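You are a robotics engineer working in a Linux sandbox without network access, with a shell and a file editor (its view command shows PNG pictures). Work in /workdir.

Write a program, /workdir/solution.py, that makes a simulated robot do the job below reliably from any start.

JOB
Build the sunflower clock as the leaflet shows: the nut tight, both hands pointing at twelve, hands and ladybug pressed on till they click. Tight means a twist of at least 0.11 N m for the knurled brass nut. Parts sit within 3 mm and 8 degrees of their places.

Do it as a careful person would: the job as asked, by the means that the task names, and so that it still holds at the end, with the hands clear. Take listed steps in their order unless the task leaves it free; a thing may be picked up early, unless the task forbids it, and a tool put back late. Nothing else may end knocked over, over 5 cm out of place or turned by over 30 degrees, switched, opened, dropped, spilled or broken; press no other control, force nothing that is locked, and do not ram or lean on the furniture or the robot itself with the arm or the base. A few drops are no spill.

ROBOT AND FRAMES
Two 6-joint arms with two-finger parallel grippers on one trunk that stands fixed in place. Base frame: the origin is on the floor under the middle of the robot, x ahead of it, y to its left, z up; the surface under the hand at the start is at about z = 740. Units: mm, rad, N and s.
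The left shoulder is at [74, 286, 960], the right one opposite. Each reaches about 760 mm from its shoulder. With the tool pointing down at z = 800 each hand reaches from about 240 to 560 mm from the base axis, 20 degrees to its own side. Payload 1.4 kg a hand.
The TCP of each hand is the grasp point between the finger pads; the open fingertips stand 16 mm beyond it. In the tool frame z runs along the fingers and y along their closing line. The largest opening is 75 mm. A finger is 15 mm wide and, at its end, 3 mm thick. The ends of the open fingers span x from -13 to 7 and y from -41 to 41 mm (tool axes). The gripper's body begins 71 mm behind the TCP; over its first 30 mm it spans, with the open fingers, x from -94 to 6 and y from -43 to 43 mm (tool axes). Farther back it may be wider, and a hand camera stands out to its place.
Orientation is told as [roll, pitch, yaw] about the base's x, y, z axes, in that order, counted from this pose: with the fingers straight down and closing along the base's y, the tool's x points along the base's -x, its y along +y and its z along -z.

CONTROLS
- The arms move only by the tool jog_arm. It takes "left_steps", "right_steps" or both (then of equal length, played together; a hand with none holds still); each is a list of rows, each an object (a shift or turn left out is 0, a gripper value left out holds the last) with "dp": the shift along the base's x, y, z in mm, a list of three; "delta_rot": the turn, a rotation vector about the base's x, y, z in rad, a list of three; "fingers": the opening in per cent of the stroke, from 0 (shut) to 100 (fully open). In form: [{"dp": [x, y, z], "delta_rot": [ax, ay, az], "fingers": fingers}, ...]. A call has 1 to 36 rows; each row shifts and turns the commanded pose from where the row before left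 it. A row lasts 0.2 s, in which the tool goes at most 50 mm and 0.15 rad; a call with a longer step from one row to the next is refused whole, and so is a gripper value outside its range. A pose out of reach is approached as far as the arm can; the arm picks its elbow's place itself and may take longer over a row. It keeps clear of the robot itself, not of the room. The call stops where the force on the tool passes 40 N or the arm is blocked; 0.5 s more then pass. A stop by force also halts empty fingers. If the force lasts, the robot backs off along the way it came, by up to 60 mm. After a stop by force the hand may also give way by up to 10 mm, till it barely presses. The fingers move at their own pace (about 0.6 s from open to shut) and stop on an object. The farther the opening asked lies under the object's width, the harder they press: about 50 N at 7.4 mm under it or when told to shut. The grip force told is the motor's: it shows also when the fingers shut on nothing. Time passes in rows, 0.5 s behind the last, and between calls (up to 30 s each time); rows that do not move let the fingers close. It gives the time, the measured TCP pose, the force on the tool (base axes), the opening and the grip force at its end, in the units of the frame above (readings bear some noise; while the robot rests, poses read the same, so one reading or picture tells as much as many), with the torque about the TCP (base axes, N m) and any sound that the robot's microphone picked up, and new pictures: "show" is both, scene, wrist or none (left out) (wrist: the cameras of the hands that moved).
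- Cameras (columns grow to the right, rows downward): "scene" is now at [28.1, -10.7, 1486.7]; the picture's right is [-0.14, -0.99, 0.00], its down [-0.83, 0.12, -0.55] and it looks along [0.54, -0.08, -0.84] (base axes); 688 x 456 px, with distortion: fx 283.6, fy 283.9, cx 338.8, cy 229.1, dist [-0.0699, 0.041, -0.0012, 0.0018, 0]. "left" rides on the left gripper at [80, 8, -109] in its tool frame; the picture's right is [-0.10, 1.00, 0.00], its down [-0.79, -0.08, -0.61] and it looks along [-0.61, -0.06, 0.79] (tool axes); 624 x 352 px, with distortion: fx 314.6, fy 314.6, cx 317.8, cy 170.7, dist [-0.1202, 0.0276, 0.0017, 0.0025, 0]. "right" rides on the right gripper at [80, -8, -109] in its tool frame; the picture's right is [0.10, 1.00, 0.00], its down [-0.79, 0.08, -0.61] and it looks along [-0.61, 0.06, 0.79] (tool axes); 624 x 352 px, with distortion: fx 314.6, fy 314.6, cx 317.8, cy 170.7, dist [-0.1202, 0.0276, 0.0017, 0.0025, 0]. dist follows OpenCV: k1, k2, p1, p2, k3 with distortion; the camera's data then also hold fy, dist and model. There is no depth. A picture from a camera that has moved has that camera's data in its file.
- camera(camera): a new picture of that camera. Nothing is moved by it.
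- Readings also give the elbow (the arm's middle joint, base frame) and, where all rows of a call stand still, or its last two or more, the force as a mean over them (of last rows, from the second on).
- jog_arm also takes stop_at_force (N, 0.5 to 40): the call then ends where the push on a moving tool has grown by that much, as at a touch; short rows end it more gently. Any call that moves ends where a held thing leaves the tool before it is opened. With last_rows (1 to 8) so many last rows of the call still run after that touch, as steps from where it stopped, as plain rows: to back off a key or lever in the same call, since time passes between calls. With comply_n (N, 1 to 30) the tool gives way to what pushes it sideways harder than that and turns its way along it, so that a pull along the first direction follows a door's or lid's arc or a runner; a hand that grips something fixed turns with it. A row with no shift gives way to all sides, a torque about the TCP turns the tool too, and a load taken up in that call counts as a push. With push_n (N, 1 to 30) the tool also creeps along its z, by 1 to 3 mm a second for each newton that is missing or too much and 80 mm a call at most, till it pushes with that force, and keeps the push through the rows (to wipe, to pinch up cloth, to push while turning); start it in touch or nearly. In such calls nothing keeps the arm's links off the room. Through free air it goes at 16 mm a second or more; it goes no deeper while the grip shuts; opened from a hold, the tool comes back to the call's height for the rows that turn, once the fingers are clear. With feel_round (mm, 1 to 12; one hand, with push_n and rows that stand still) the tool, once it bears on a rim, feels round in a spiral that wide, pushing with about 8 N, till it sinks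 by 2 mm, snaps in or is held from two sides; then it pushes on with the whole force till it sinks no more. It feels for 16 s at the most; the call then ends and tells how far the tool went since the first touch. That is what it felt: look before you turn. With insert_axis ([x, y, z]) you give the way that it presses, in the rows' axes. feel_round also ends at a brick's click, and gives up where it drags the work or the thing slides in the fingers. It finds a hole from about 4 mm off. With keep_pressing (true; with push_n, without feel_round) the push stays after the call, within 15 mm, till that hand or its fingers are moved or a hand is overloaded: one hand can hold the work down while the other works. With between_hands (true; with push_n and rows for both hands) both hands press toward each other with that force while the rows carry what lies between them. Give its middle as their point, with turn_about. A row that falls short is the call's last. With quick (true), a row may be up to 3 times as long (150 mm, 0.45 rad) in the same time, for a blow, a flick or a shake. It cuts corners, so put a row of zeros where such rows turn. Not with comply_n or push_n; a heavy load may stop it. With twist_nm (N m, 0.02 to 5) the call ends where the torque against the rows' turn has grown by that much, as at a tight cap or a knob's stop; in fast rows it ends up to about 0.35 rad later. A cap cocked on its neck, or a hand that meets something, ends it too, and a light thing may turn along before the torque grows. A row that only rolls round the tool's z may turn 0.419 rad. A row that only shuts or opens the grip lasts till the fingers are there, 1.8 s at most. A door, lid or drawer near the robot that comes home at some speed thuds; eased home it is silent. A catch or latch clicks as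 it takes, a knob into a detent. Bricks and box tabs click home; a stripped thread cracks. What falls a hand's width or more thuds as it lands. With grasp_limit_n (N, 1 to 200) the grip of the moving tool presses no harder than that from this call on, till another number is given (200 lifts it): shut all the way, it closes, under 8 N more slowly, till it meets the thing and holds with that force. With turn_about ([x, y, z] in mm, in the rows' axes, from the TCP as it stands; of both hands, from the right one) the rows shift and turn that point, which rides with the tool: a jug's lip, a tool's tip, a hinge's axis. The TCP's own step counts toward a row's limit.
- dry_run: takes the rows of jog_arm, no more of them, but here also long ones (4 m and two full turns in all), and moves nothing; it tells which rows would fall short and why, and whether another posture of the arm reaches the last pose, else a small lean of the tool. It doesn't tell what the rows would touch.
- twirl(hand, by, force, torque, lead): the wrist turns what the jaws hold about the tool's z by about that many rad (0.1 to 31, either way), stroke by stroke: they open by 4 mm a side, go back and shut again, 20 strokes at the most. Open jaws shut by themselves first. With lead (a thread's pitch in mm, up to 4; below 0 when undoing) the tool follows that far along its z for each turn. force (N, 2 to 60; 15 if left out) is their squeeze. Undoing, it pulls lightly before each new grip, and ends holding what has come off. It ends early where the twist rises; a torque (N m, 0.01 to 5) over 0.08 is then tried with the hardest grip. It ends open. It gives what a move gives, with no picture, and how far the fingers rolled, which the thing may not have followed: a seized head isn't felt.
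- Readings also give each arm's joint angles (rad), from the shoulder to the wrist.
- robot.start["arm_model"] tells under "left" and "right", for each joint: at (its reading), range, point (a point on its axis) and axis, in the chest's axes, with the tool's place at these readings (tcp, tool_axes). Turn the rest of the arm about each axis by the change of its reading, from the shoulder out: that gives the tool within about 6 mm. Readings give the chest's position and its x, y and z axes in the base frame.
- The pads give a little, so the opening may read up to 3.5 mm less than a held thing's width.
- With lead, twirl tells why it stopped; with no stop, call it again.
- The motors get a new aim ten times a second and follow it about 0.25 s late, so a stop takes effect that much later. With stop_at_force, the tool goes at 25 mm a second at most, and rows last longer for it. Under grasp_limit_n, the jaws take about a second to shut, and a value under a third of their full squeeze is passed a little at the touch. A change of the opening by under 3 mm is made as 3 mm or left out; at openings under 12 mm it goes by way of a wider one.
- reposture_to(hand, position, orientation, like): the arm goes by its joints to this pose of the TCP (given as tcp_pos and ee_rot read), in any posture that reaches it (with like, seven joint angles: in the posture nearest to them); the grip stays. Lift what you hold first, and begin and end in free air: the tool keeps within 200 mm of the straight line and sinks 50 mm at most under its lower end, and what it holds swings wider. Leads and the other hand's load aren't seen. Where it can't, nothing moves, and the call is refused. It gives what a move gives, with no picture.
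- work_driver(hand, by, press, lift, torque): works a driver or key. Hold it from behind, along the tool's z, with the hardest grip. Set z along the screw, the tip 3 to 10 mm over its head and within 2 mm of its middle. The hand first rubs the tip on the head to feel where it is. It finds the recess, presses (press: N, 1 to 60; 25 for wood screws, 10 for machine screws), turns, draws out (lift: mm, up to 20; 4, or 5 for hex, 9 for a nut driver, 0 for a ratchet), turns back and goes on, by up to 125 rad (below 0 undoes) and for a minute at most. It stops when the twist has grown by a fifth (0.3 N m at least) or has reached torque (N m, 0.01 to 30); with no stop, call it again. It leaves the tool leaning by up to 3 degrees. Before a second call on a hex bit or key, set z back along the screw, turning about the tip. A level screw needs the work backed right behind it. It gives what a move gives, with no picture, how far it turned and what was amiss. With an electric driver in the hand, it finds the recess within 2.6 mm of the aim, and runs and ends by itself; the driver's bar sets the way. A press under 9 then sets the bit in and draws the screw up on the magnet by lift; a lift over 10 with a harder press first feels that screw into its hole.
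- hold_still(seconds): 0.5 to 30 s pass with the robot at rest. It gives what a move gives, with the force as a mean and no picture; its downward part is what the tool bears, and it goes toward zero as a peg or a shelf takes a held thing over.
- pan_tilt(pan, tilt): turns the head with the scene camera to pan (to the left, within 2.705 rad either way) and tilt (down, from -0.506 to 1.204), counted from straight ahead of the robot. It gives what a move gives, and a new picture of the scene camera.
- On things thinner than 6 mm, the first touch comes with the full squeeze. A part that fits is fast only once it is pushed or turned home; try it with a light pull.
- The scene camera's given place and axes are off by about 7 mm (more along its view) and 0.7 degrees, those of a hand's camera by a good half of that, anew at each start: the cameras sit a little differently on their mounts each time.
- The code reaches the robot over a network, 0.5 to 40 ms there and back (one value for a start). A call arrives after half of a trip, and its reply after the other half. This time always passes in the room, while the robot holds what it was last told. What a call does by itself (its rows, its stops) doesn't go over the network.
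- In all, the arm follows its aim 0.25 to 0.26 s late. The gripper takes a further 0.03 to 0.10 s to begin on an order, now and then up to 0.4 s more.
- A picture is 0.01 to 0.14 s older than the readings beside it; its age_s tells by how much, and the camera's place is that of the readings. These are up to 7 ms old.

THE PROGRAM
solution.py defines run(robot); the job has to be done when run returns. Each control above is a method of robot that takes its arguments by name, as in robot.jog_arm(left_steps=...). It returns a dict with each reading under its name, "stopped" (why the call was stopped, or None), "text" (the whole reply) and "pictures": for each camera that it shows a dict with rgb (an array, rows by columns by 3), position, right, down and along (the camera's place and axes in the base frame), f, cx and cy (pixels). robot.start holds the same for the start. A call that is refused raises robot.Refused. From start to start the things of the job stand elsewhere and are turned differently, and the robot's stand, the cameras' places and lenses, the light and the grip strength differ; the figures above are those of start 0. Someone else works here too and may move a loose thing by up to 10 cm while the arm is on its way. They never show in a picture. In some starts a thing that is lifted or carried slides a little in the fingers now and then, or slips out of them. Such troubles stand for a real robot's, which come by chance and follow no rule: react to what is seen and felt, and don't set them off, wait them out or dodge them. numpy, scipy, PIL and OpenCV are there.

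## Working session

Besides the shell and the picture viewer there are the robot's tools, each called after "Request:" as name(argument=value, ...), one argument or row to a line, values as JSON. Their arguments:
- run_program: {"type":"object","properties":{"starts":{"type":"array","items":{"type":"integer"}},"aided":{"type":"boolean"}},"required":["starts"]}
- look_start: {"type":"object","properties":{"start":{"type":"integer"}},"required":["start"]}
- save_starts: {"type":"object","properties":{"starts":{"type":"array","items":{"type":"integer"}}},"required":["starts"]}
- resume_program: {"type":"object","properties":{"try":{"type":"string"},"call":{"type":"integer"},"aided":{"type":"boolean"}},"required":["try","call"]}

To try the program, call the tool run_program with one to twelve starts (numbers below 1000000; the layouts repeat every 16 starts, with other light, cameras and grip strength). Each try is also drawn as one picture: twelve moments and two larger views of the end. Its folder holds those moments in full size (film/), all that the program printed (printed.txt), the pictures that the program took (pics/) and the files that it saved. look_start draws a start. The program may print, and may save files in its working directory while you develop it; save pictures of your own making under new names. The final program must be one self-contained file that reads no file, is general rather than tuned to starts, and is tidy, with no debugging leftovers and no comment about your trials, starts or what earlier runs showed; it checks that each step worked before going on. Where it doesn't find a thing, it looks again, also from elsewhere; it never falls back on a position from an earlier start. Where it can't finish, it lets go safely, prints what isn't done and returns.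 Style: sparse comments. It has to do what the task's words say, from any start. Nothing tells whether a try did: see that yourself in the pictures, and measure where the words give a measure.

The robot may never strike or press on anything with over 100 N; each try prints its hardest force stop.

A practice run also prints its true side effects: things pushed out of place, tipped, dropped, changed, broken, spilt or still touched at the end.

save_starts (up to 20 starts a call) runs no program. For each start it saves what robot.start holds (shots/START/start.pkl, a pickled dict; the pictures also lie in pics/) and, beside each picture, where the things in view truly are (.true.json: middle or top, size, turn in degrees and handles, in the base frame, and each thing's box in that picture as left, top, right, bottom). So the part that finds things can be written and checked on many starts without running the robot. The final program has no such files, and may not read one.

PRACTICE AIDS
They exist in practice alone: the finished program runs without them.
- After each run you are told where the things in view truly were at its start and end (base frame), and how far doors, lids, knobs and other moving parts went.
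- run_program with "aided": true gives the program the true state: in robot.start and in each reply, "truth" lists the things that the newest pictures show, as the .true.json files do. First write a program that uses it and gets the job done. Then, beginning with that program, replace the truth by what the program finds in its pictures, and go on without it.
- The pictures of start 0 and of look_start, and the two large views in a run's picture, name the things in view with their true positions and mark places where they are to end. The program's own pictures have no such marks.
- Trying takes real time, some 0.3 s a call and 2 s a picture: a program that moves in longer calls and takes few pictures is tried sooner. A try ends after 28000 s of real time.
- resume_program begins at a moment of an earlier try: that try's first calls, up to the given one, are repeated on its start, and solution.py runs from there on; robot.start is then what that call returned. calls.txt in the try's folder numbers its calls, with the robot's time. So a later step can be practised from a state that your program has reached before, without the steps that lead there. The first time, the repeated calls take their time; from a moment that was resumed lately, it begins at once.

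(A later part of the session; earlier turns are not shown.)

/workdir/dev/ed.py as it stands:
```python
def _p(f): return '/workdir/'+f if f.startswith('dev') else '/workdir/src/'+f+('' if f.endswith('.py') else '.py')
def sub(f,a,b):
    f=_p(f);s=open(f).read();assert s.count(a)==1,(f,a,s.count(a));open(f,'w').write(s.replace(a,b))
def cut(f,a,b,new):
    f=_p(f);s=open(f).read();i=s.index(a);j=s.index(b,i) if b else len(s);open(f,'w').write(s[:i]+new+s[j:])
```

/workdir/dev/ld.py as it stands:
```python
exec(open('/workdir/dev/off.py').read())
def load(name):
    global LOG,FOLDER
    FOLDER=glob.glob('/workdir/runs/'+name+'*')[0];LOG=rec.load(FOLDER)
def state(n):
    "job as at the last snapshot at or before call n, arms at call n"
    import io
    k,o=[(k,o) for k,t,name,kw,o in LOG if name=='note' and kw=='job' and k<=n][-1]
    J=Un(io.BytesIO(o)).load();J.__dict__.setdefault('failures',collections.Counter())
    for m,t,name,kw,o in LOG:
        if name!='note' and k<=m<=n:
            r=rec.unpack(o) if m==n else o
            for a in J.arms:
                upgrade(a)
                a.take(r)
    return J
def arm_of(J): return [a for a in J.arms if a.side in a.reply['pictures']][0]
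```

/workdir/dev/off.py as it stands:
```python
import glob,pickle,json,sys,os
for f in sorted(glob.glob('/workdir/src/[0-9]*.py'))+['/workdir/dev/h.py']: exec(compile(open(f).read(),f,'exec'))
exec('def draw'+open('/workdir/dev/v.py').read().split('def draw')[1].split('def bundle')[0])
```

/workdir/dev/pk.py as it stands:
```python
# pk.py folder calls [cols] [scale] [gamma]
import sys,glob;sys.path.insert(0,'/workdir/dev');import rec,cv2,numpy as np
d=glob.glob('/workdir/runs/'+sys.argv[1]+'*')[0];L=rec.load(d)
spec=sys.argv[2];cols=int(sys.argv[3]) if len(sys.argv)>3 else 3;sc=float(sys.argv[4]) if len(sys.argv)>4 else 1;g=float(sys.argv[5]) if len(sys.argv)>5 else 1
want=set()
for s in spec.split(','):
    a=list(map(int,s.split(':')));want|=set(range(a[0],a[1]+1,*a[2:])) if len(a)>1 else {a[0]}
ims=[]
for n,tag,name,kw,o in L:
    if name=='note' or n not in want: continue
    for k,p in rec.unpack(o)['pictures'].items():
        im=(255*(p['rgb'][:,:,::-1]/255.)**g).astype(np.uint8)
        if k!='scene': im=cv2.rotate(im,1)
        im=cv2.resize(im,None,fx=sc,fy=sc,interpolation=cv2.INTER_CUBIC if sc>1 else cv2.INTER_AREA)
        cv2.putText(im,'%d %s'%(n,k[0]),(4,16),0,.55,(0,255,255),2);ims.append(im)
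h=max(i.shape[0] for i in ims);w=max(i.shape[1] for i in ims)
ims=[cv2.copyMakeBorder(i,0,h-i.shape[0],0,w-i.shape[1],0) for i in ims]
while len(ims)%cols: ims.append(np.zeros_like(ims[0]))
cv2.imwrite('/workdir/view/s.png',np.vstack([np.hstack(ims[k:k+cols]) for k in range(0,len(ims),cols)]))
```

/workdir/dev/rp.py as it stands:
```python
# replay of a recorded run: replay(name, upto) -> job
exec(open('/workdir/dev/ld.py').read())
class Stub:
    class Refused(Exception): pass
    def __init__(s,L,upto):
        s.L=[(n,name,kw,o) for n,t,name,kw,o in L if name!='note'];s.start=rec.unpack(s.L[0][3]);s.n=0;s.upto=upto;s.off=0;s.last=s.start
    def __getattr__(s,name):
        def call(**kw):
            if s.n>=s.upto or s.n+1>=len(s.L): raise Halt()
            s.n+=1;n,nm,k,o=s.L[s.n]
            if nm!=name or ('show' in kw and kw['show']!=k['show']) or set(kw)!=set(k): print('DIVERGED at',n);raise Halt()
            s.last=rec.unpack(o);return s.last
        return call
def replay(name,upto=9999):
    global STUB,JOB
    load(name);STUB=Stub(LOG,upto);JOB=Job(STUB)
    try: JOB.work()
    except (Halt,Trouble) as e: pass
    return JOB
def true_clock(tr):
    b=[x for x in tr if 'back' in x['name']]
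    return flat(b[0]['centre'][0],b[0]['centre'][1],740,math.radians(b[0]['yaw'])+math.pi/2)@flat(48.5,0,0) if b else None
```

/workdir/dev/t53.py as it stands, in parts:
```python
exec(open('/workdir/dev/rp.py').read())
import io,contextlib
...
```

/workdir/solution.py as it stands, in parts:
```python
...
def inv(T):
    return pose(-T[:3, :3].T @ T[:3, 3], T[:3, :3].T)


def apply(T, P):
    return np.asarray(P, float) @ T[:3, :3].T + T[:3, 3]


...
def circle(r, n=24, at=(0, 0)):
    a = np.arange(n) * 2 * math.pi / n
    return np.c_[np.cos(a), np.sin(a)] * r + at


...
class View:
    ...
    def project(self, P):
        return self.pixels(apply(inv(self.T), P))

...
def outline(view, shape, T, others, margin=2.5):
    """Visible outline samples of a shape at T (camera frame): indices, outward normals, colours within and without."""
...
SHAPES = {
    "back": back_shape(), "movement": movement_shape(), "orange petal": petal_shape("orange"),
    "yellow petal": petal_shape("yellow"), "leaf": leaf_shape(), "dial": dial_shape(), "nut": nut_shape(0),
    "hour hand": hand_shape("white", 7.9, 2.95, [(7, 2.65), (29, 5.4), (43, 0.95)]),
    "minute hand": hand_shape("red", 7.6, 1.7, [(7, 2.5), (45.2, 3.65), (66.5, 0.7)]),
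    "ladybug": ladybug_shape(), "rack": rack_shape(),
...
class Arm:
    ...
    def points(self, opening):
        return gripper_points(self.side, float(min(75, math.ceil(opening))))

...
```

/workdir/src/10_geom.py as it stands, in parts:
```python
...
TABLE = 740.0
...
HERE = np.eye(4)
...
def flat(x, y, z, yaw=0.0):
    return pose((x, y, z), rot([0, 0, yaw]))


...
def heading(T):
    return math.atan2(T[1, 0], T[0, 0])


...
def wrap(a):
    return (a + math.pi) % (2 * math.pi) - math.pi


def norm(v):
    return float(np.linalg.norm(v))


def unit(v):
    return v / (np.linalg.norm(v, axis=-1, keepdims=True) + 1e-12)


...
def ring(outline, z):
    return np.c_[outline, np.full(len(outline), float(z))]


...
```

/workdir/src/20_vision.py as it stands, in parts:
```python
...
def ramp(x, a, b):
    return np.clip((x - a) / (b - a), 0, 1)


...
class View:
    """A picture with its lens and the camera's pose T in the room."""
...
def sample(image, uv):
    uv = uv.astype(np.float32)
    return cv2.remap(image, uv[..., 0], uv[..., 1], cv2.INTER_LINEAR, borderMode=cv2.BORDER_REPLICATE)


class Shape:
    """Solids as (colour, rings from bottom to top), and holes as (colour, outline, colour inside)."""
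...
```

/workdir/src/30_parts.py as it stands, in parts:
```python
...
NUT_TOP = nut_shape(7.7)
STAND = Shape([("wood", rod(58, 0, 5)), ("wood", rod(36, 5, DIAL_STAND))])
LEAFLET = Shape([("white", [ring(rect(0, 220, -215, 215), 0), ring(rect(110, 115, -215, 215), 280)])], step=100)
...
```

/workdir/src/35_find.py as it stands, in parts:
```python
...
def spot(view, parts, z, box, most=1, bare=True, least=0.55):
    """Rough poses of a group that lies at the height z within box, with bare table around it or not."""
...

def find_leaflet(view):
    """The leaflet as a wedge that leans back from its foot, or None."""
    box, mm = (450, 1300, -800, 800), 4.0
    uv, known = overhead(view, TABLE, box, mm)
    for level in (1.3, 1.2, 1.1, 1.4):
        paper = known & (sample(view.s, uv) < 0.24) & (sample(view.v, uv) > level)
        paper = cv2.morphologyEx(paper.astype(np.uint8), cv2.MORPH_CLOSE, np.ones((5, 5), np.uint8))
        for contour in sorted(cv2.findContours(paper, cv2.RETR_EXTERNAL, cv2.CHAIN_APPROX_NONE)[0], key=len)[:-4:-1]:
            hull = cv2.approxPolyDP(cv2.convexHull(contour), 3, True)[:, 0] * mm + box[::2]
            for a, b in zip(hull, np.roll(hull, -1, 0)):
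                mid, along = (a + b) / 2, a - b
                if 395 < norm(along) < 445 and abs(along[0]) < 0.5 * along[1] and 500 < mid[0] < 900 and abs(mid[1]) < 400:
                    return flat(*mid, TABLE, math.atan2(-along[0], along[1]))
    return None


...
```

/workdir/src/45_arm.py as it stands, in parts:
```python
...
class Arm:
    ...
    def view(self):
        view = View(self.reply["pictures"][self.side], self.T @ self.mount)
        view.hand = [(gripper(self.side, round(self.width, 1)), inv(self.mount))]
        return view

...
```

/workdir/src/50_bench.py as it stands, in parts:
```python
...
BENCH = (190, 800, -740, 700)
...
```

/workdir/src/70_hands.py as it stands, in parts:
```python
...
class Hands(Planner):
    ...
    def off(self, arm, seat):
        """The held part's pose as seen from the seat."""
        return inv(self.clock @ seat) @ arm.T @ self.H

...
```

```bash
cd /workdir && ls runs/041_start72 | head; grep -n "ladybug" runs/041_start72/log.txt | tail -30 | cut -c1-170
```

```text
calls.txt
film
film.png
log.pkl
log.txt
pics
printed.txt
solution.py
340:[257]    ladybug 0.71 38 [-1.1 -3.  -0.  -0.  -0.   4.9]
346:[265]    ladybug 0.53 30 [ 1.4  1.  -0.  -0.  -0.   3.8]
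817:[576] PLAN ladybug [ 584.8 -202.7] ('right', 0.13, 3.14) seat [-172.    0.] via None
818:[577]    ladybug 0.00 0 [ 0.  0.  0. -0. -0. -0.]
819:[577]    ladybug 0.67 36 [-0.1  0.  -0.  -0.   0.  -4.5]
820:[577]    ladybug 0.64 35 [ 0.  -0.  -0.   0.  -0.   0.6]
821:[577] PLAN ladybug [ 600.6 -197.5] ('right', -0.35, -0.55) seat [-172.    0.] via [ 370. -260.]
822:[578]    ladybug 1.00 46 [-1.7 -0.9 -0.   0.  -0.  -7.3]
823:[579]    ladybug 0.85 39 [-0.3  1.  -0.   0.  -0.   6.5]
825:[583]    ladybug 0.68 19 [ 1.9 -1.1  0.1  0.   0.   0. ]
826:[584]    ladybug 0.65 18 [-0.   0.1  0.  -0.  -0.   0. ]
827:[584]    ladybug 0.64 18 [-0.4  0.3  0.4 -0.  -0.1 -0. ]
828:[584]    ladybug 0.57 15 [-0.2  0.  -0.3 -1.7 -2.8 -0. ]
829:[584]    ladybug 0.65 20 [-0.1  0.2 -0.1  1.8  2.9 -0.1]
830:[587]    ladybug 1.00 46 [-2.3  0.2 -0.   0.   0.  -9.2]
831:[587] PLAN ladybug [ 365.9 -262.7] ('right', 0.0, 3.14) seat [-172.    0.] via None
832:[588]    ladybug 0.77 40 [ 2.  -0.1 -0.   0.   0.  10.5]
833:[588]    ladybug 0.71 37 [-0.3  0.5 -0.   0.  -0.  -0.8]
834:[588]    ladybug 0.80 42 [-0.3 -0.3 -0.  -0.   0.   5.2]
835:[589]    ladybug 0.61 32 [ 1.1  1.6 -0.   0.   0.  -6. ]
837:[591]    ladybug 0.22 8 [-0.2  0.1  0.   0.   0.   0.5]
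839:[592]    ladybug 0.57 21 [-0.2  0.3 -0.   0.   0.1  0.8]
840:[592]    ladybug 0.63 24 [-2.2 -0.2 -1.3 -0.   7.4  2.7]
841:[592]    ladybug 0.46 18 [-0.2  0.3  0.1  0.   3.   1.2]
842:[592]    ladybug 0.59 23 [-0.5 -0.   0.  -0.  -0.6  1.8]
845:[593]    ladybug 0.59 22 [-0.2  0.4  0.   0.   0.1  1.2]
846:[593]    ladybug 0.73 27 [-1.3 -0.  -0.6  0.   4.1  3.5]
847:[593]    ladybug 0.54 21 [-0.4  0.4  0.1  0.   4.1  0.9]
848:[593]    ladybug 0.67 26 [-0.3 -0.  -0.  -0.  -0.5  2.1]
855:[603]   settled ladybug 0.61 69 [ 0.2  0.6 -0.  -0.   0.2  2.6]
```

```bash
cd /workdir && (python dev/t54.py 48 49 50 51 52 53 54 55 > /tmp/a.txt 2>&1 &  python dev/t54.py 56 57 58 59 60 61 62 63 > /tmp/b.txt 2>&1; wait; cat /tmp/a.txt /tmp/b.txt)
```

```text
48 L0 r=409 h=1: | R | R R20 l l R r20 R | R R R20 R20 R35 L35 l20 R20 l63 R20 | R R | R-19 | R screw(r 0.00 4.1) | R | R | R 16s
49 L1 r=385 h=0: | R | R R20 R20 r63 R | R R R L35 L35 l R l50 R l20 R20 | R R | r-19 R | R screw(r 0.00 4.2) | R | R | r20 R 21s
50 L2 r=453 h=0: | R | R20 L20 L20 l50 R35 | R R20 R35 L20 L L35 l R20 R63 | R R | r50 R | R screw(r 0.00 4.2) | R | R | R 10s
51 L3 r=399 h=1: | R | R R20 R35 l35 R | R20 R20 R35 L35 l R l63 R l R20 l63 R20 | R R | R-13 | R screw(r 0.00 4.1) | R | R | R 13s
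52 L4 r=447 h=2: | R | R R35 L L | L L L L L-13 L35 r35 L50 l63 R | R R | R | R screw(r 0.00 4.1) | R | R | R-13 13s
53 L5 r=484 h=0: | R20 | R L L20 SLIDE(-60,-40,-52) R50 | L L L L L50 L50 L50 L50 | R R20 | R | R screw(r 0.00 4.1) | R | R | r63 R 20s
54 L6 r=439 h=-10: | r35 R | R L-19 L35 r l75 R | R35 L20 L l R r75 R l R35 l75 R20 l75 R | R R | r50 R | R screw(r 0.00 4.1) | R | R | R 21s
55 L7 r=440 h=-16: | R | R20 l R l R20 l R20 | r63 R L20 L35 l R l75 R l35 R20 l50 R35 l92 R35 | R R | R | R screw(r 0.00 4.2) | R | R | r63 R 19s
56 L8 r=519 h=1: | R | L-13 l R l63 R r r-19 SLIDE(-60,-80,-52) r92 R | L35 L35 R50 r75 R l35 L50 l50 r63 R20 R35 l35 R35 | R R | R63 | R screw(r 0.00 4.1) | R | R | R 37s
57 L9 r=509 h=162: | R20 | SLIDE(-80,-60,-23) R L l R l R20 | L20 L-13 L35 l R l35 R l50 R l98 R20 l98 R20 | R R35 | r75 R | R screw(r 0.00 4.1) | R | R | R50 13s
58 L10 r=487 h=0: | r75 R | R L35 L35 SLIDE(-60,-40,-23) r75 R20 | L20 L-13 L20 l l20 R R l20 R l R20 l75 R20 | R R | r63 R | R screw(r 0.00 4.2) | R | R | r50 R 16s
59 L11 r=529 h=-0: | R-13 | R r SLIDE(-80,-100,-52) R35 l20 R l63 R | R20 R35 r75 R l R l-13 R l20 R l35 R20 l98 R20 | R R | r50 R | R screw(r 0.00 4.1) | R | R | r75 R 19s
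60 L12 r=522 h=85: | R35 | R L L20 r SLIDE(-60,-100,0) l63 R20 | R R20 L20 L20 l R l l R R20 l-25 R | R R20 | R | R screw(r 0.00 4.1) | R | R | R 21s
61 L13 r=442 h=-1: | R | R-13 l35 R l R20 l R35 | R20 L35 L35 l20 l R R r63 R20 l50 R35 l63 R | R R | R | R screw(r 0.00 4.1) | R | R | R 12s
62 L14 r=467 h=-1: | R | R R R35 l63 R35 | R R L35 L35 l R20 r63 R35 l R35 l50 R35 | R R | r50 R | R screw(r 0.00 4.1) | R20 | R20 | R-13 11s
63 L15 r=506 h=1: | R35 | R l63 R SLIDE(-60,0,-52) l-19 R35 l85 R35 | R R-19 L35 L35 l l l R20 R35 R50 l63 R | R R20 | r92 R | R screw(r 0.00 4.1) | R | R | R 16s
```

```bash
cd /workdir && python dev/pk.py 041_start72 578,579,583,587,588,589,591,592,593,603 5 0.9 0.7
```

```text
(no output)
```

View /workdir/view/s.png

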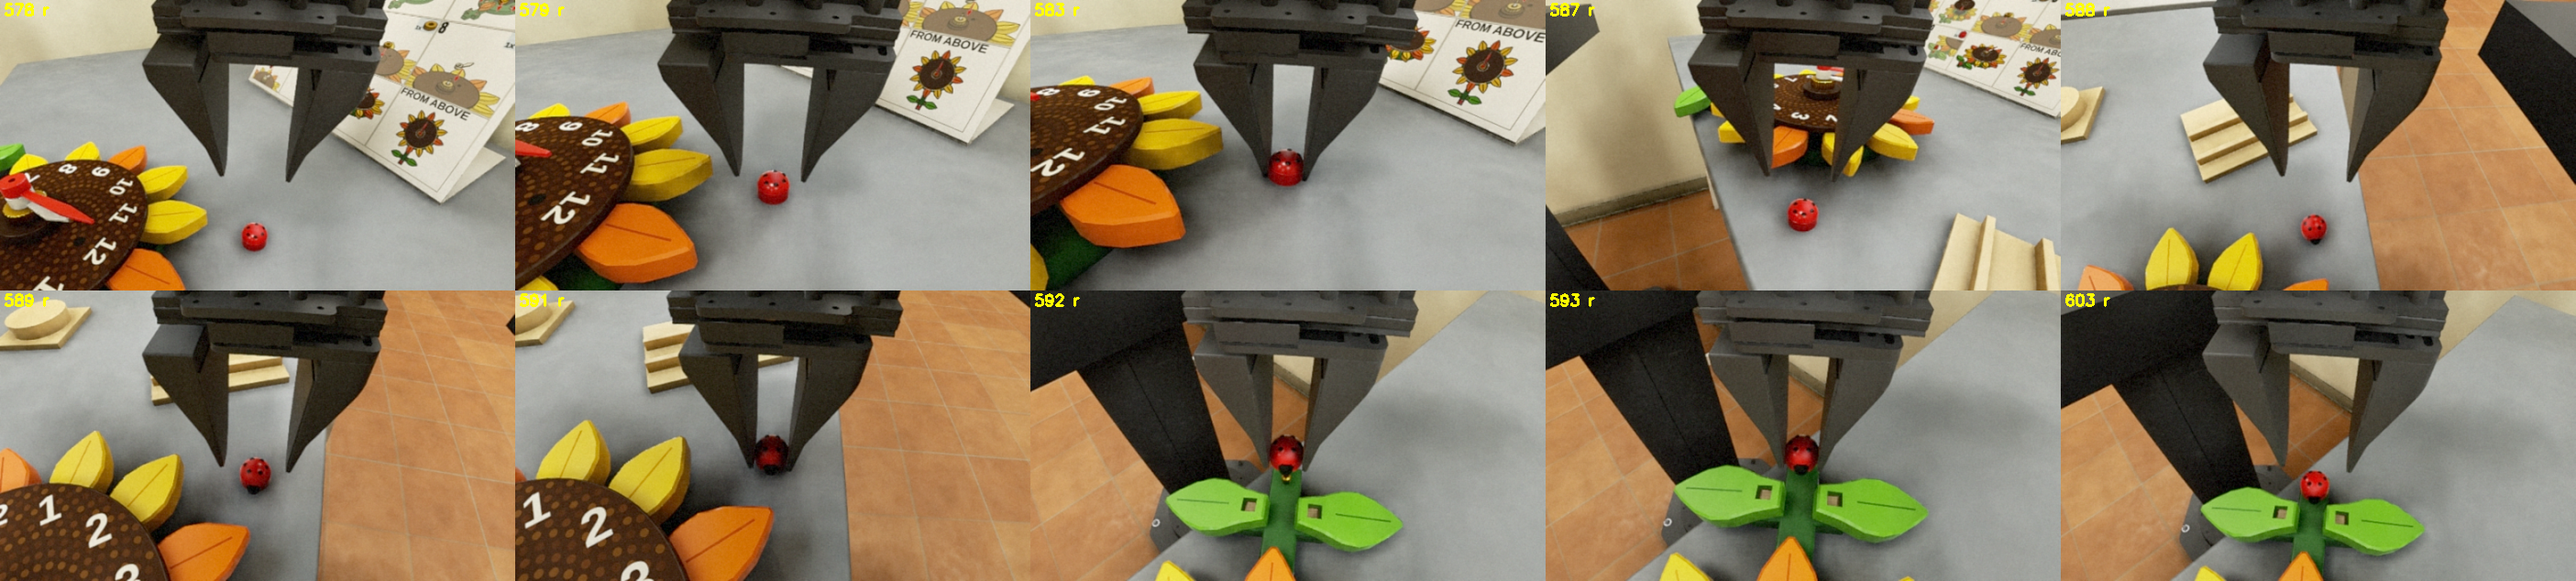

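```bash
cd /workdir && cat dev/off.py; ls dev | tr '\n' ' '; cat > dev/t63.py <<'EOF'
# zoomed ladybug fits from a replay: t63.py RUN from
exec(open('/workdir/dev/rp.py').read())
name=sys.argv[1];first=int(sys.argv[2]);out=[]
_r=refine
def refine(view,parts,T,sigma,others=(),reaches=(8,5,3,2,2)):
    f=_r(view,parts,T,sigma,others,reaches)
    if parts[0][0] is SHAPES['ladybug'] and STUB.n>=first and f.total>5: out.append((STUB.n,view,f.T@parts[0][1],f.share,list(others)))
    return f
replay(name)
best={}
for o in out:
    if o[0] not in best or o[3]>best[o[0]][3]: best[o[0]]=o
import pickle
pickle.dump([(n,v.raw,v.K,v.dist,v.T,T,s,[(np.array(a)) for _,a in v.hand]) for n,v,T,s,_ in best.values()],open('/workdir/dev/bug_%s.pkl'%name,'wb'))
ims=[]
for n,v,T,s,others in best.values():
    c=v.project(apply(T,[[0,0,8]]))[0];x,y=np.round(c).astype(int);R=32;Z=6
    im=cv2.copyMakeBorder(v.raw[:,:,::-1],R,R,R,R,0)[y:y+2*R,x:x+2*R]
    im=cv2.resize((255*(im/255.)**.6).astype(np.uint8),None,fx=Z,fy=Z,interpolation=cv2.INTER_CUBIC)
    eye=inv(v.T);idx,*_=outline(v,SHAPES['ladybug'],eye@T,v.hand+[(a,eye@b) for a,b in others])
    for p in v.project(apply(T,SHAPES['ladybug'].points[idx])): cv2.circle(im,tuple(np.round((p-[x-R,y-R]+.5)*Z-.5).astype(int).tolist()),1,(255,255,0),-1)
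    im=cv2.rotate(im,1);cv2.putText(im,'%d %.2f'%(n,s),(4,16),0,.55,(0,255,255),2);ims.append(im)
while len(ims)%5: ims.append(np.zeros_like(ims[0]))
cv2.imwrite('/workdir/view/s.png',np.vstack([np.hstack(ims[k:k+5]) for k in range(0,len(ims),5)]))
EOF
ls old; diff <(cat old/src_041/[0-9]*.py) <(sed -n '1,2084p' runs/041_start72/solution.py) | head -5
```

```text
import glob,pickle,json,sys,os
for f in sorted(glob.glob('/workdir/src/[0-9]*.py'))+['/workdir/dev/h.py']: exec(compile(open(f).read(),f,'exec'))
exec('def draw'+open('/workdir/dev/v.py').read().split('def draw')[1].split('def bundle')[0])
__pycache__ back.pkl cal16.pkl cal4.pkl calls.pkl calls.py crop.py dialT.pkl e1.py e2.py e3.py ed.py h.py hand.pkl hov_037_start40.pkl hov_037_start47.pkl j.py j2.py j3.py j4.py j5.py ld.py lead.pkl lg.sh lib0.py limit.txt mont.py off.py pk.py rec.py rp.py set_037_start40.pkl set_037_start47.pkl sh.py sheet.py snap48.pkl snap49.pkl snap50.pkl snap51.pkl snap52.pkl snap53.pkl snap54.pkl snap55.pkl snap56.pkl snap57.pkl snap58.pkl snap59.pkl snap60.pkl snap61.pkl snap62.pkl snap63.pkl src_037 src_rub surv.pkl sweep.pkl t1.py t10.py t11.py t12.py t13.py t14.py t15.py t16.py t17.py t18.py t19.py t2.py t20.py t21.py t22.py t23.py t24.py t25.py t26.py t27.py t28.py t29.py t3.py t30.py t31.py t32.py t33.py t34.py t35.py t36.py t4.py t40.py t41.py t42.py t43.py t44.py t45.py t46.py t47.py t48.py t49.py t5.py t50.py t51.py t52.py t53.py t54.py t55.py t56.py t57.py t58.py t59.py t6.py t60.py t61.py t62.py t63.py t7.py t8.py t9.py tr.py v.py x.py x2.py x3.py x4.py z.py src_028
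src_041
2074a2075,2084
> 
> 
> import sys,time,pickle,os;sys.path.insert(0,'/workdir/dev');import rec
> np.set_printoptions(precision=1,suppress=True,linewidth=200)
```

```bash
cd /workdir && sed -i "s#'/workdir/src/\[0-9\]\*.py'#os.environ.get('SRC','/workdir/src')+'/[0-9]*.py'#" dev/off.py && cat dev/off.py && (time SRC=/workdir/old/src_041 python dev/t63.py 041_start72 570) 2>&1 | tail
```

```text
import glob,pickle,json,sys,os
for f in sorted(glob.glob(os.environ.get('SRC','/workdir/src')+'/[0-9]*.py'))+['/workdir/dev/h.py']: exec(compile(open(f).read(),f,'exec'))
exec('def draw'+open('/workdir/dev/v.py').read().split('def draw')[1].split('def bundle')[0])

real	2m37.620s
user	2m40.833s
sys	0m0.636s
```

View /workdir/view/s.png

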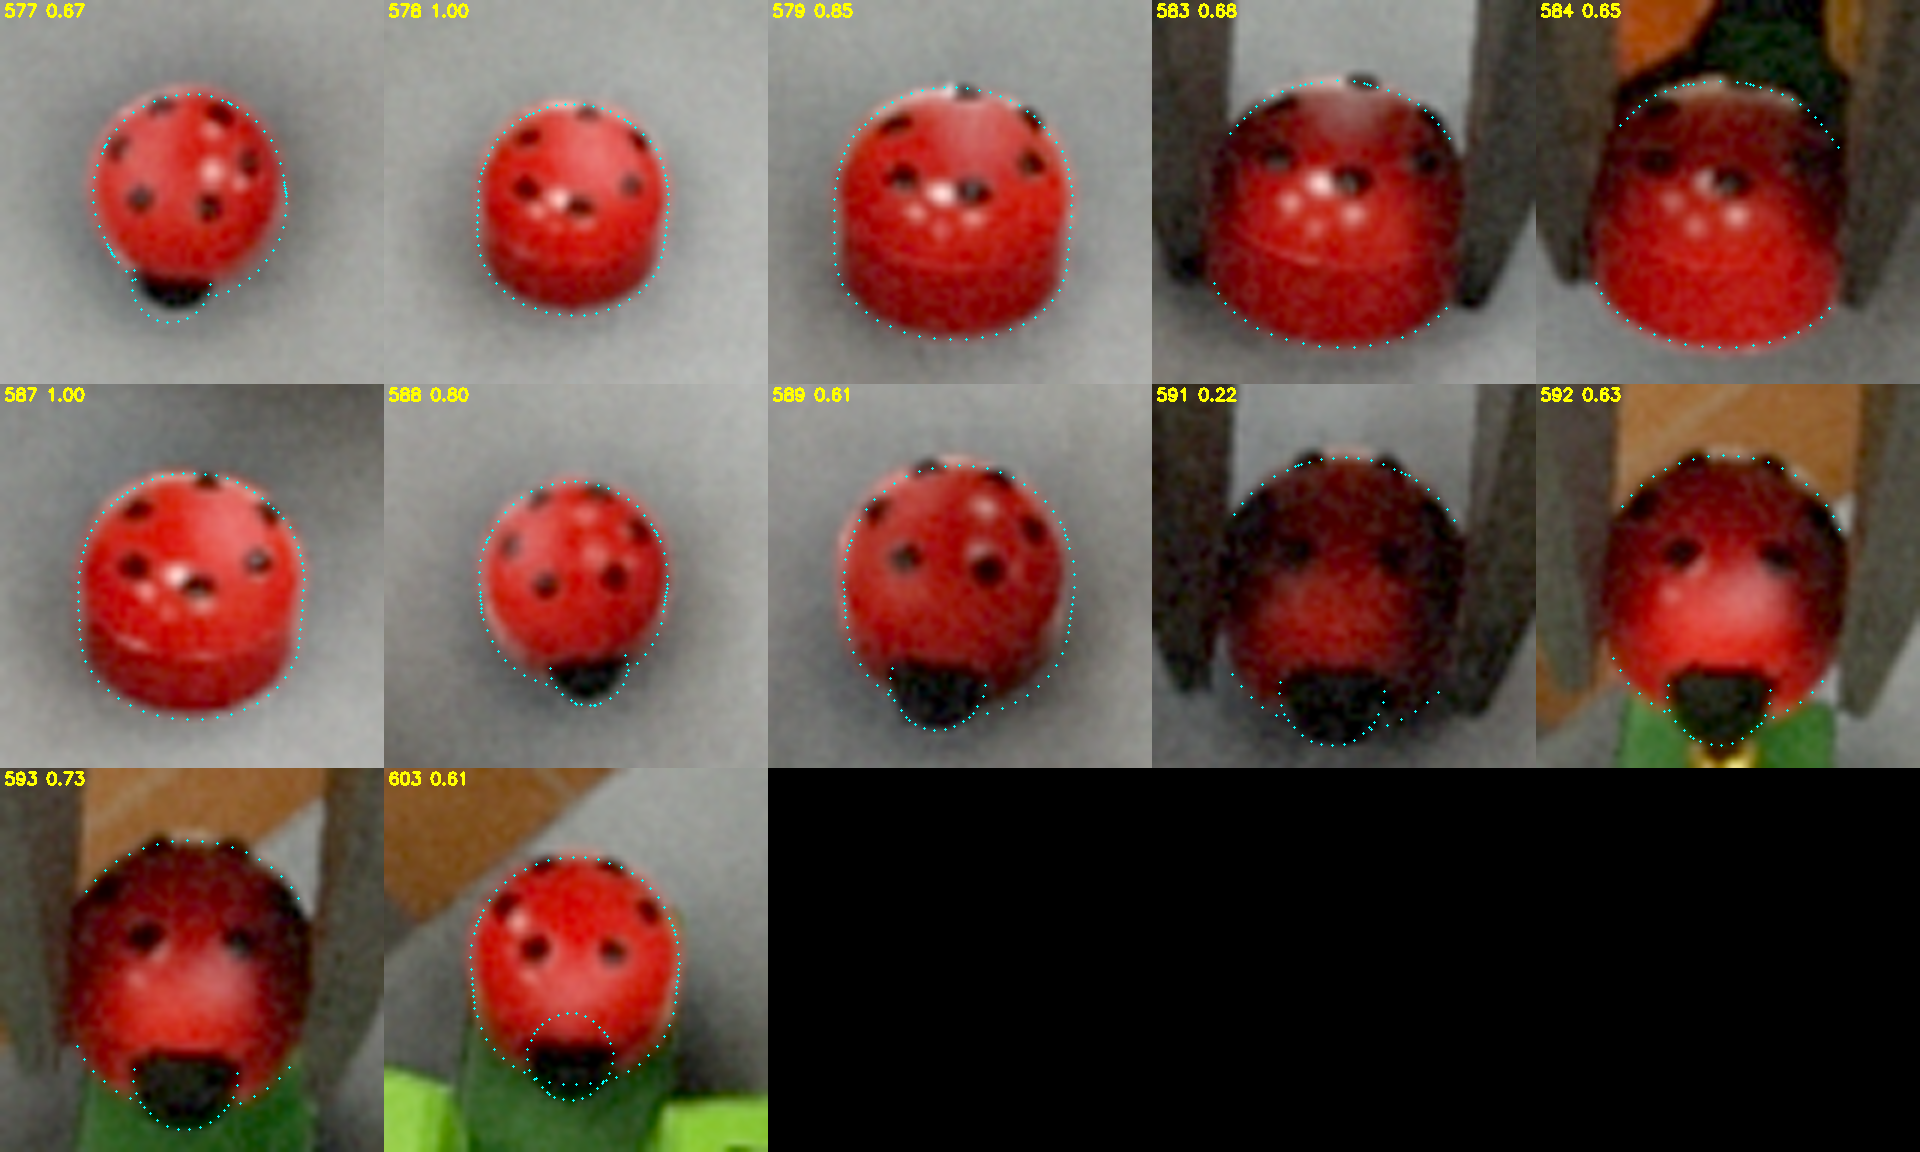

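```bash
cd /workdir && cat > dev/t64.py <<'EOF'
exec(open('/workdir/dev/off.py').read())
D=pickle.load(open('/workdir/dev/bug_041_start72.pkl','rb'))
# spot centres read in the zoomed sheet: tile origin removed below
S={577:dict(fl=(141,198),fr=(209,207),ml=(117,150),mr=(248,161),rl=(162,103),rr=(219,111)),
578:dict(fl=(640,137),fr=(586,111),ml=(630,186),mr=(526,137),rl=(580,206),rr=(526,188)),
579:dict(fl=(1032,117),fr=(964,91),ml=(1029,162),mr=(895,123),rl=(970,190),rr=(903,178)),
587:dict(fl=(266,511),fr=(206,480),ml=(258,562),mr=(136,510),rl=(197,586),rr=(133,568)),
588:dict(fl=(545,585),fr=(615,578),ml=(511,545),mr=(638,530),rl=(540,497),rr=(597,489)),
589:dict(fl=(904,557),fr=(987,569),ml=(877,510),mr=(1034,528),rl=(927,467),rr=(1000,475)),
592:dict(fl=(1681,552),fr=(1774,555),ml=(1640,506),mr=(1821,512),rl=(1692,459),rr=(1770,460)),
593:dict(fl=(145,936),fr=(239,939),ml=(107,888),rl=(157,843),rr=(233,846)),
603:dict(fl=(535,947),fr=(613,951),ml=(506,907),mr=(648,911),rl=(541,862),rr=(611,865))}
def mk(raw,K,dist,T):
    v=View(dict(f=K[0,0],fy=K[1,1],cx=K[0,2],cy=K[1,2],dist=dist,position=T[:3,3],right=T[:3,0],down=T[:3,1],along=T[:3,2],rgb=raw));return v
obs=[]
for i,(n,raw,K,dist,VT,T,s,hand) in enumerate(D):
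    if n not in S: continue
    v=mk(raw,K,dist,VT);c=np.round(v.project(apply(T,[[0,0,8]]))[0])
    pts={}
    for k,(X,Y) in S[n].items():
        X-=384*(i%5);Y-=384*(i//5);X,Y=383-X,383-Y
        pts[k]=(np.array([X,Y])+.5)/6-.5+c-32
    obs.append((n,v,T,pts))
def spots(x):
    return {a+b:np.array([x[3*i],sg*x[3*i+1],x[3*i+2]]) for i,a in enumerate('fmr') for b,sg in (('l',-1),('r',1))}
def res(x):
    P=spots(x);r=[]
    for j,(n,v,T,pts) in enumerate(obs):
        d=x[9+3*j:12+3*j];U=T@flat(d[0],d[1],0,d[2])
        for k,uv in pts.items(): r+=list(v.project(apply(U,P[k][None]))[0]-uv)
        r+=list(d[:2]*.4)
    return np.array(r)
b=least_squares(res,np.r_[4,3,15,-1,6,14,-5,3,15,np.zeros(3*len(obs))])
np.set_printoptions(precision=2)
print(b.x[:9].reshape(3,3),np.sqrt(np.mean(b.fun**2)))
for j,o in enumerate(obs): print(o[0],b.x[9+3*j:12+3*j]*[1,1,57.3],'abs',heading(o[2])*57.3+b.x[11+3*j]*57.3)
EOF
python dev/t64.py
```

```text
[[ 3.69  3.62 15.72]
 [-1.59  6.9  14.6 ]
 [-6.91  3.21 13.93]] 0.49422888300005774
577 [-0.4  -0.37  4.63] abs 90.13472268093012
578 [ -0.37  -1.4  -52.49] abs 25.757287085522726
579 [ -0.92  -1.2  -61.78] abs 23.000689597228444
587 [ -0.64  -1.27 -51.49] abs 29.306549670368014
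588 [ 0.02  0.27 -3.3 ] abs 93.2828375414571
589 [ 0.05 -0.71  3.16] abs 93.74342908898181
592 [-0.96  0.27  1.2 ] abs -45.48636116689694
593 [-0.62  0.13  0.37] abs -45.9104546107254
603 [-0.11  0.06  1.  ] abs -45.58919543093787
```

```bash
cd /workdir && python - <<'EOF'
s=open('dev/t64.py').read()
s=s.replace("def mk(","for n in (578,579,587):\n    o=S[n];S[n]=dict(rr=o['rl'],rl=o['ml'],ml=o['fl'],fl=o['fr'],fr=o['mr'],mr=o['rr'])\ndef mk(")
open('dev/t64.py','w').write(s)
EOF
python dev/t64.py
```

```text
[[ 3.29  3.74 15.52]
 [-1.91  7.13 14.36]
 [-6.84  3.23 14.39]] 0.2685197473979471
577 [-0.17 -0.35  4.43] abs 89.93097777069379
578 [ 0.4   0.19 11.38] abs 89.6294730732873
579 [0.08 0.31 3.93] abs 88.71472967082879
587 [ 0.09  0.36 13.28] abs 94.07591285698328
588 [ 0.24  0.26 -3.19] abs 93.39739987725805
589 [ 0.28 -0.71  3.01] abs 93.59993953165532
592 [-0.73  0.27  1.17] abs -45.51726121440174
593 [-0.37  0.17  0.18] abs -46.10562958163575
603 [0.12 0.06 0.95] abs -45.64378522884396
```

```bash
cd /workdir && cat dev/x4.py; for r in runs/03[5-9]* runs/04*; do echo $r $(grep -a "   ladybug" $r/log.txt 2>/dev/null | awk '$3>0.4{print $1}' | tr -d '[]' | uniq | tr '\n' ' '); done
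```

```text
def run(robot):
    global REC
    REC=rec.Rec(robot);REC.txt=open('log.txt','w');job=Job(REC)
    def stop(arm,U): raise Halt()
    try:
        job.survey();job.calibrate(job.arms[0])
    except Trouble as e: print('TROUBLE',e);return
    print('missing',[(k,job.missing(k)) for k in SEATS if job.missing(k)],'leaflet',LEAFLET in job.fixtures,'wall',job.arms[1].wall)
    for kind in SEATS:
        for it in range(2):
            opts=[(s,n,t,w) for n,t in enumerate(job.loose) if t.kind==kind for w,s in job.takes(t,t.T,[w for w in job.ways(kind) if w[0] is job.arms[0]]).items()]
            if not opts: log('NOWAY',kind);break
            s,n,t,w=max(opts,key=lambda o:o[0]);snapshot(job);log('LOOK',kind,t.T[:2,3],w[1:])
            job.close_in=stop
            try:
                job.take(t,w)
            except Halt: break
            except Trouble as e: print('TROUBLE',e);log('TROUBLE',e);break
            finally: del job.close_in
runs/035_start24
runs/036_start24
runs/037_start40 10
runs/037_start47 369
runs/038_start48
runs/038_start49
runs/038_start50
runs/038_start51
runs/038_start52
runs/038_start53
runs/038_start54
runs/038_start55
runs/039_start56
runs/039_start57
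runs/039_start58
runs/039_start59
runs/039_start60
runs/039_start61
runs/039_start62
runs/039_start63
runs/040_start66
runs/040_start68 10 216 217 220 223 456 457 458 460 461 462 477 493 508 524 540 546 559 575 583 595 605 612 618 628 635 641 648 657 663 669 674 677 678 679 681 682 683 691 706 728 741 751 759 772 781 787 796 803 810 824 832 845 865 885 899 906 914 919 922 923 924 925 929 930 945 961 980 998 1013 1025 1034 1050 1062 1070 1079 1096 1106 1113 1119 1128 1134 1142 1150 1157 1162 1165 1166 1167 1170 1171 1194 1210 1226 1241 1248 1256 1263 1270 1276 1290 1308 1323 1340 1353 1363 1370 1382
runs/041_start72 10 11 148 257 265 577 578 579 583 584 587 588 589 592 593
runs/041_start73
runs/042_start80 29 30 31
runs/042_start81 10 28 29 30
runs/042_start82 29 30
runs/042_start83 10 24 25 26
runs/042_start84 10 30 31
runs/042_start85 31 32 34
runs/042_start86 29 30
runs/042_start87 30 31
runs/042_start88 10 30 31
runs/042_start89 29 30 32
runs/042_start90 10 30 31
runs/042_start91 29 31
```

```bash
cd /workdir && cp -r src old/src_042 && python - <<'EOF'
exec(open('/workdir/dev/ed.py').read())
sub('30_parts','''STAND = Shape(''','''SPOTS = np.array([(x, s * y, z) for x, y, z in ((3.3, 3.75, 15.5), (-1.9, 7.1, 14.4), (-6.85, 3.25, 14.4)) for s in (1, -1)])
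STAND = Shape(''')
sub('35_find','''def find_leaflet(view):''','''def ladybug_heading(view, T, span):
    """The ladybug's pose, turned by at most span so that its spots and its head lie where the picture shows them."""
    red = view.rgb[..., 0]
    specks = cv2.GaussianBlur(1 - red / (cv2.morphologyEx(red, cv2.MORPH_CLOSE, np.ones((7, 7))) + 0.05), (0, 0), 0.7)
    body = sample(red, view.project(apply(T, ring(circle(4), 16)))[None]).mean()
    shifts = np.array(list(itertools.product(np.arange(-2, 2.1, 0.25), repeat=2)))
    turns, scores = np.arange(-span, span, 0.015), []
    for a in turns:
        U = T @ flat(0, 0, 0, a)
        sight = unit(inv(U)[:3] @ view.T[:, 3])
        facing = ramp(unit(SPOTS - [0, 0, 8]) @ sight, 0.0, 0.5)
        score = sample(specks, view.project(apply(U, SPOTS)) + shifts[:, None]) @ facing / facing.sum()
        head = sample(red, view.project(apply(U, [[11, 0, 7]]))[None]).item()
        scores.append((score - 0.01 * (shifts ** 2).sum(1)).max() + 0.2 * ramp(sight[0], -0.3, 0) * ramp(head / body, 0.6, 0.3))
    return T @ flat(0, 0, 0, turns[np.argmax(scores)]), np.array(scores)


def find_leaflet(view):''')
EOF
cat > dev/t65.py <<'EOF'
exec(open('/workdir/dev/ld.py').read())
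import pickle
items=[]
for name,ns in [('042_start80',(29,30,31)),('042_start81',(28,29,30)),('042_start82',(29,30)),('042_start83',(24,25,26)),('042_start84',(30,31)),('042_start85',(31,32,34)),('042_start86',(29,30)),('042_start87',(30,31)),('042_start88',(30,31)),('042_start89',(29,30,32)),('042_start90',(30,31)),('042_start91',(29,31)),('040_start68',(216,217,456,457,458,674,677,678,679)),('041_start72',(577,578,579,587,588,589))]:
    load(name)
    for n in ns:
        J=state(n)
        if not J.arms[0].reply['pictures'] or 'scene' in J.arms[0].reply['pictures']: continue
        arm=arm_of(J);v=arm.view()
        P=spot(v,[(SHAPES['ladybug'],HERE)],TABLE,BENCH,1,least=0.4)
        if not P: print(name,n,'none');continue
        f=refine(v,[(SHAPES['ladybug'],HERE)],P[0],[6,6,.3,.01,.01,.2],reaches=(10,7,5,3,2,2))
        items.append((name[-2:]+':%d'%n,v.raw,v.K,v.dist,v.T,f.T,f.share,np.pi))
for n,raw,K,dist,VT,T,s,hand in pickle.load(open('/workdir/dev/bug_041_start72.pkl','rb')):
    if n in (583,584,591,592,593,603): items.append(('72:%d'%n,raw,K,dist,VT,T,s,0.35))
pickle.dump(items,open('/workdir/dev/bugs.pkl','wb'))
EOF
cat > dev/t66.py <<'EOF'
exec(open('/workdir/dev/off.py').read())
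def mk(raw,K,dist,T):
    return View(dict(f=K[0,0],fy=K[1,1],cx=K[0,2],cy=K[1,2],dist=dist,position=T[:3,3],right=T[:3,0],down=T[:3,1],along=T[:3,2],rgb=raw))
ims=[]
for name,raw,K,dist,VT,T,s,span in pickle.load(open('/workdir/dev/bugs.pkl','rb')):
    v=mk(raw,K,dist,VT);t0=time.time();r=ladybug_heading(v,T,span);U,sc=r if isinstance(r,tuple) else (r,np.zeros(99))
    k=sc.argmax();far=np.abs(wrap((np.arange(len(sc))-k)*.015))>.4
    print(name,'d %.0f share %.2f was %.0f now %.1f score %.2f lead %.2f'%(norm((v.T-T)[:3,3]),s,heading(T)*57.3,heading(U)*57.3,sc[k],sc[k]-sc[far].max() if far.any() else 9),'%.2fs'%(time.time()-t0))
    c=v.project(apply(T,[[0,0,8]]))[0];x,y=np.round(c).astype(int);R=26;Z=4
    im=cv2.copyMakeBorder(v.raw[:,:,::-1],R,R,R,R,0)[y:y+2*R,x:x+2*R]
    im=cv2.resize((255*(im/255.)**.6).astype(np.uint8),None,fx=Z,fy=Z,interpolation=cv2.INTER_CUBIC)
    for j,p in enumerate(v.project(apply(U,np.vstack([SPOTS,[11,0,7]])))): cv2.circle(im,tuple(np.round((p-[x-R,y-R]+.5)*Z-.5).astype(int).tolist()),2,(255,255,0) if j<6 else (0,255,0),-1)
    im=cv2.rotate(im,1);cv2.putText(im,name,(4,16),0,.55,(0,255,255),2);ims.append(im)
while len(ims)%9: ims.append(np.zeros_like(ims[0]))
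cv2.imwrite('/workdir/view/s.png',np.vstack([np.hstack(ims[k:k+9]) for k in range(0,len(ims),9)]))
EOF
python dev/t65.py && python dev/t66.py
```

```text
040_start68 458 none
80:29 d 216 share 0.66 was 154 now 160.9 score 0.51 lead 0.17 0.24s
80:30 d 213 share 0.65 was 162 now 159.6 score 0.54 lead 0.19 0.23s
80:31 d 163 share 0.57 was 158 now 161.1 score 0.66 lead 0.26 0.24s
81:28 d 209 share 0.85 was 178 now 176.5 score 0.73 lead 0.32 0.23s
81:29 d 208 share 0.93 was 177 now 176.3 score 0.67 lead 0.36 0.23s
81:30 d 162 share 0.81 was 178 now 177.0 score 0.85 lead 0.47 0.23s
82:29 d 223 share 0.75 was 149 now 144.7 score 0.70 lead 0.20 0.23s
82:30 d 176 share 0.80 was 146 now 145.3 score 0.91 lead 0.44 0.23s
83:24 d 215 share 0.92 was 149 now 147.1 score 0.71 lead 0.36 0.23s
83:25 d 214 share 0.92 was 149 now 148.3 score 0.73 lead 0.34 0.23s
83:26 d 171 share 0.87 was 151 now 148.9 score 0.86 lead 0.42 0.23s
84:30 d 215 share 0.75 was -173 now -176.0 score 0.64 lead 0.26 0.23s
84:31 d 165 share 0.61 was -176 now -174.0 score 0.78 lead 0.32 0.23s
85:31 d 285 share 0.63 was 170 now 149.2 score 0.38 lead 0.01 0.23s
85:32 d 286 share 0.65 was -175 now -30.4 score 0.39 lead 0.00 0.22s
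85:34 d 166 share 0.53 was 175 now -28.6 score 0.62 lead 0.09 0.23s
86:29 d 221 share 0.68 was 62 now 56.3 score 0.42 lead 0.00 0.23s
86:30 d 221 share 0.83 was 7 now 4.5 score 0.57 lead 0.19 0.23s
87:30 d 294 share 0.79 was 99 now 97.8 score 0.35 lead 0.04 0.23s
87:31 d 287 share 0.69 was 121 now 110.7 score 0.38 lead 0.06 0.22s
88:30 d 218 share 0.67 was 119 now 89.4 score 0.68 lead 0.27 0.23s
88:31 d 217 share 0.67 was 89 now 88.8 score 0.73 lead 0.40 0.23s
89:29 d 217 share 0.82 was 95 now 91.7 score 0.66 lead 0.25 0.23s
89:30 d 286 share 0.61 was 118 now 94.4 score 0.45 lead 0.13 0.23s
89:32 d 166 share 0.60 was 92 now 89.1 score 0.77 lead 0.25 0.22s
90:30 d 207 share 0.58 was 149 now 95.6 score 0.51 lead 0.03 0.22s
90:31 d 163 share 0.58 was 119 now 95.0 score 0.62 lead 0.08 0.22s
91:29 d 348 share 0.87 was 156 now 163.9 score 0.36 lead 0.04 0.22s
91:31 d 173 share 0.61 was -1 now 161.0 score 0.64 lead 0.16 0.22s
68:216 d 205 share 0.75 was -174 now -176.0 score 0.71 lead 0.28 0.22s
68:217 d 157 share 0.49 was -171 now -172.5 score 0.87 lead 0.35 0.23s
68:456 d 205 share 0.80 was 24 now 114.5 score 0.64 lead 0.10 0.23s
68:457 d 205 share 0.64 was -154 now 114.5 score 0.78 lead 0.24 0.23s
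68:674 d 426 share 0.23 was 150 now 149.2 score 0.17 lead 0.03 0.23s
68:677 d 393 share 0.32 was 150 now 143.9 score 0.18 lead 0.00 0.23s
68:678 d 205 share 0.68 was -113 now 84.1 score 0.77 lead 0.22 0.23s
68:679 d 418 share 0.36 was -0 now 143.6 score 0.19 lead 0.03 0.23s
72:577 d 224 share 0.64 was 86 now 88.7 score 0.66 lead 0.32 0.23s
72:578 d 224 share 0.70 was -144 now 88.0 score 0.44 lead 0.08 0.23s
72:579 d 174 share 0.54 was -179 now 89.5 score 0.59 lead 0.12 0.23s
72:587 d 186 share 0.76 was 171 now 94.1 score 0.53 lead 0.08 0.23s
72:588 d 226 share 0.78 was 96 now 94.4 score 0.65 lead 0.33 0.23s
72:589 d 180 share 0.46 was 116 now 94.4 score 0.80 lead 0.29 0.23s
72:583 d 160 share 0.68 was 85 now 87.1 score 0.62 lead 9.00 0.03s
72:584 d 160 share 0.65 was 90 now 93.3 score 0.64 lead 0.30 0.03s
72:591 d 164 share 0.22 was 91 now 93.9 score 0.96 lead 0.57 0.03s
72:592 d 166 share 0.63 was -47 now -46.1 score 0.87 lead 9.00 0.03s
72:593 d 165 share 0.73 was -46 now -46.6 score 0.92 lead 9.00 0.03s
72:603 d 200 share 0.61 was -47 now -47.7 score 0.70 lead 9.00 0.03s
```

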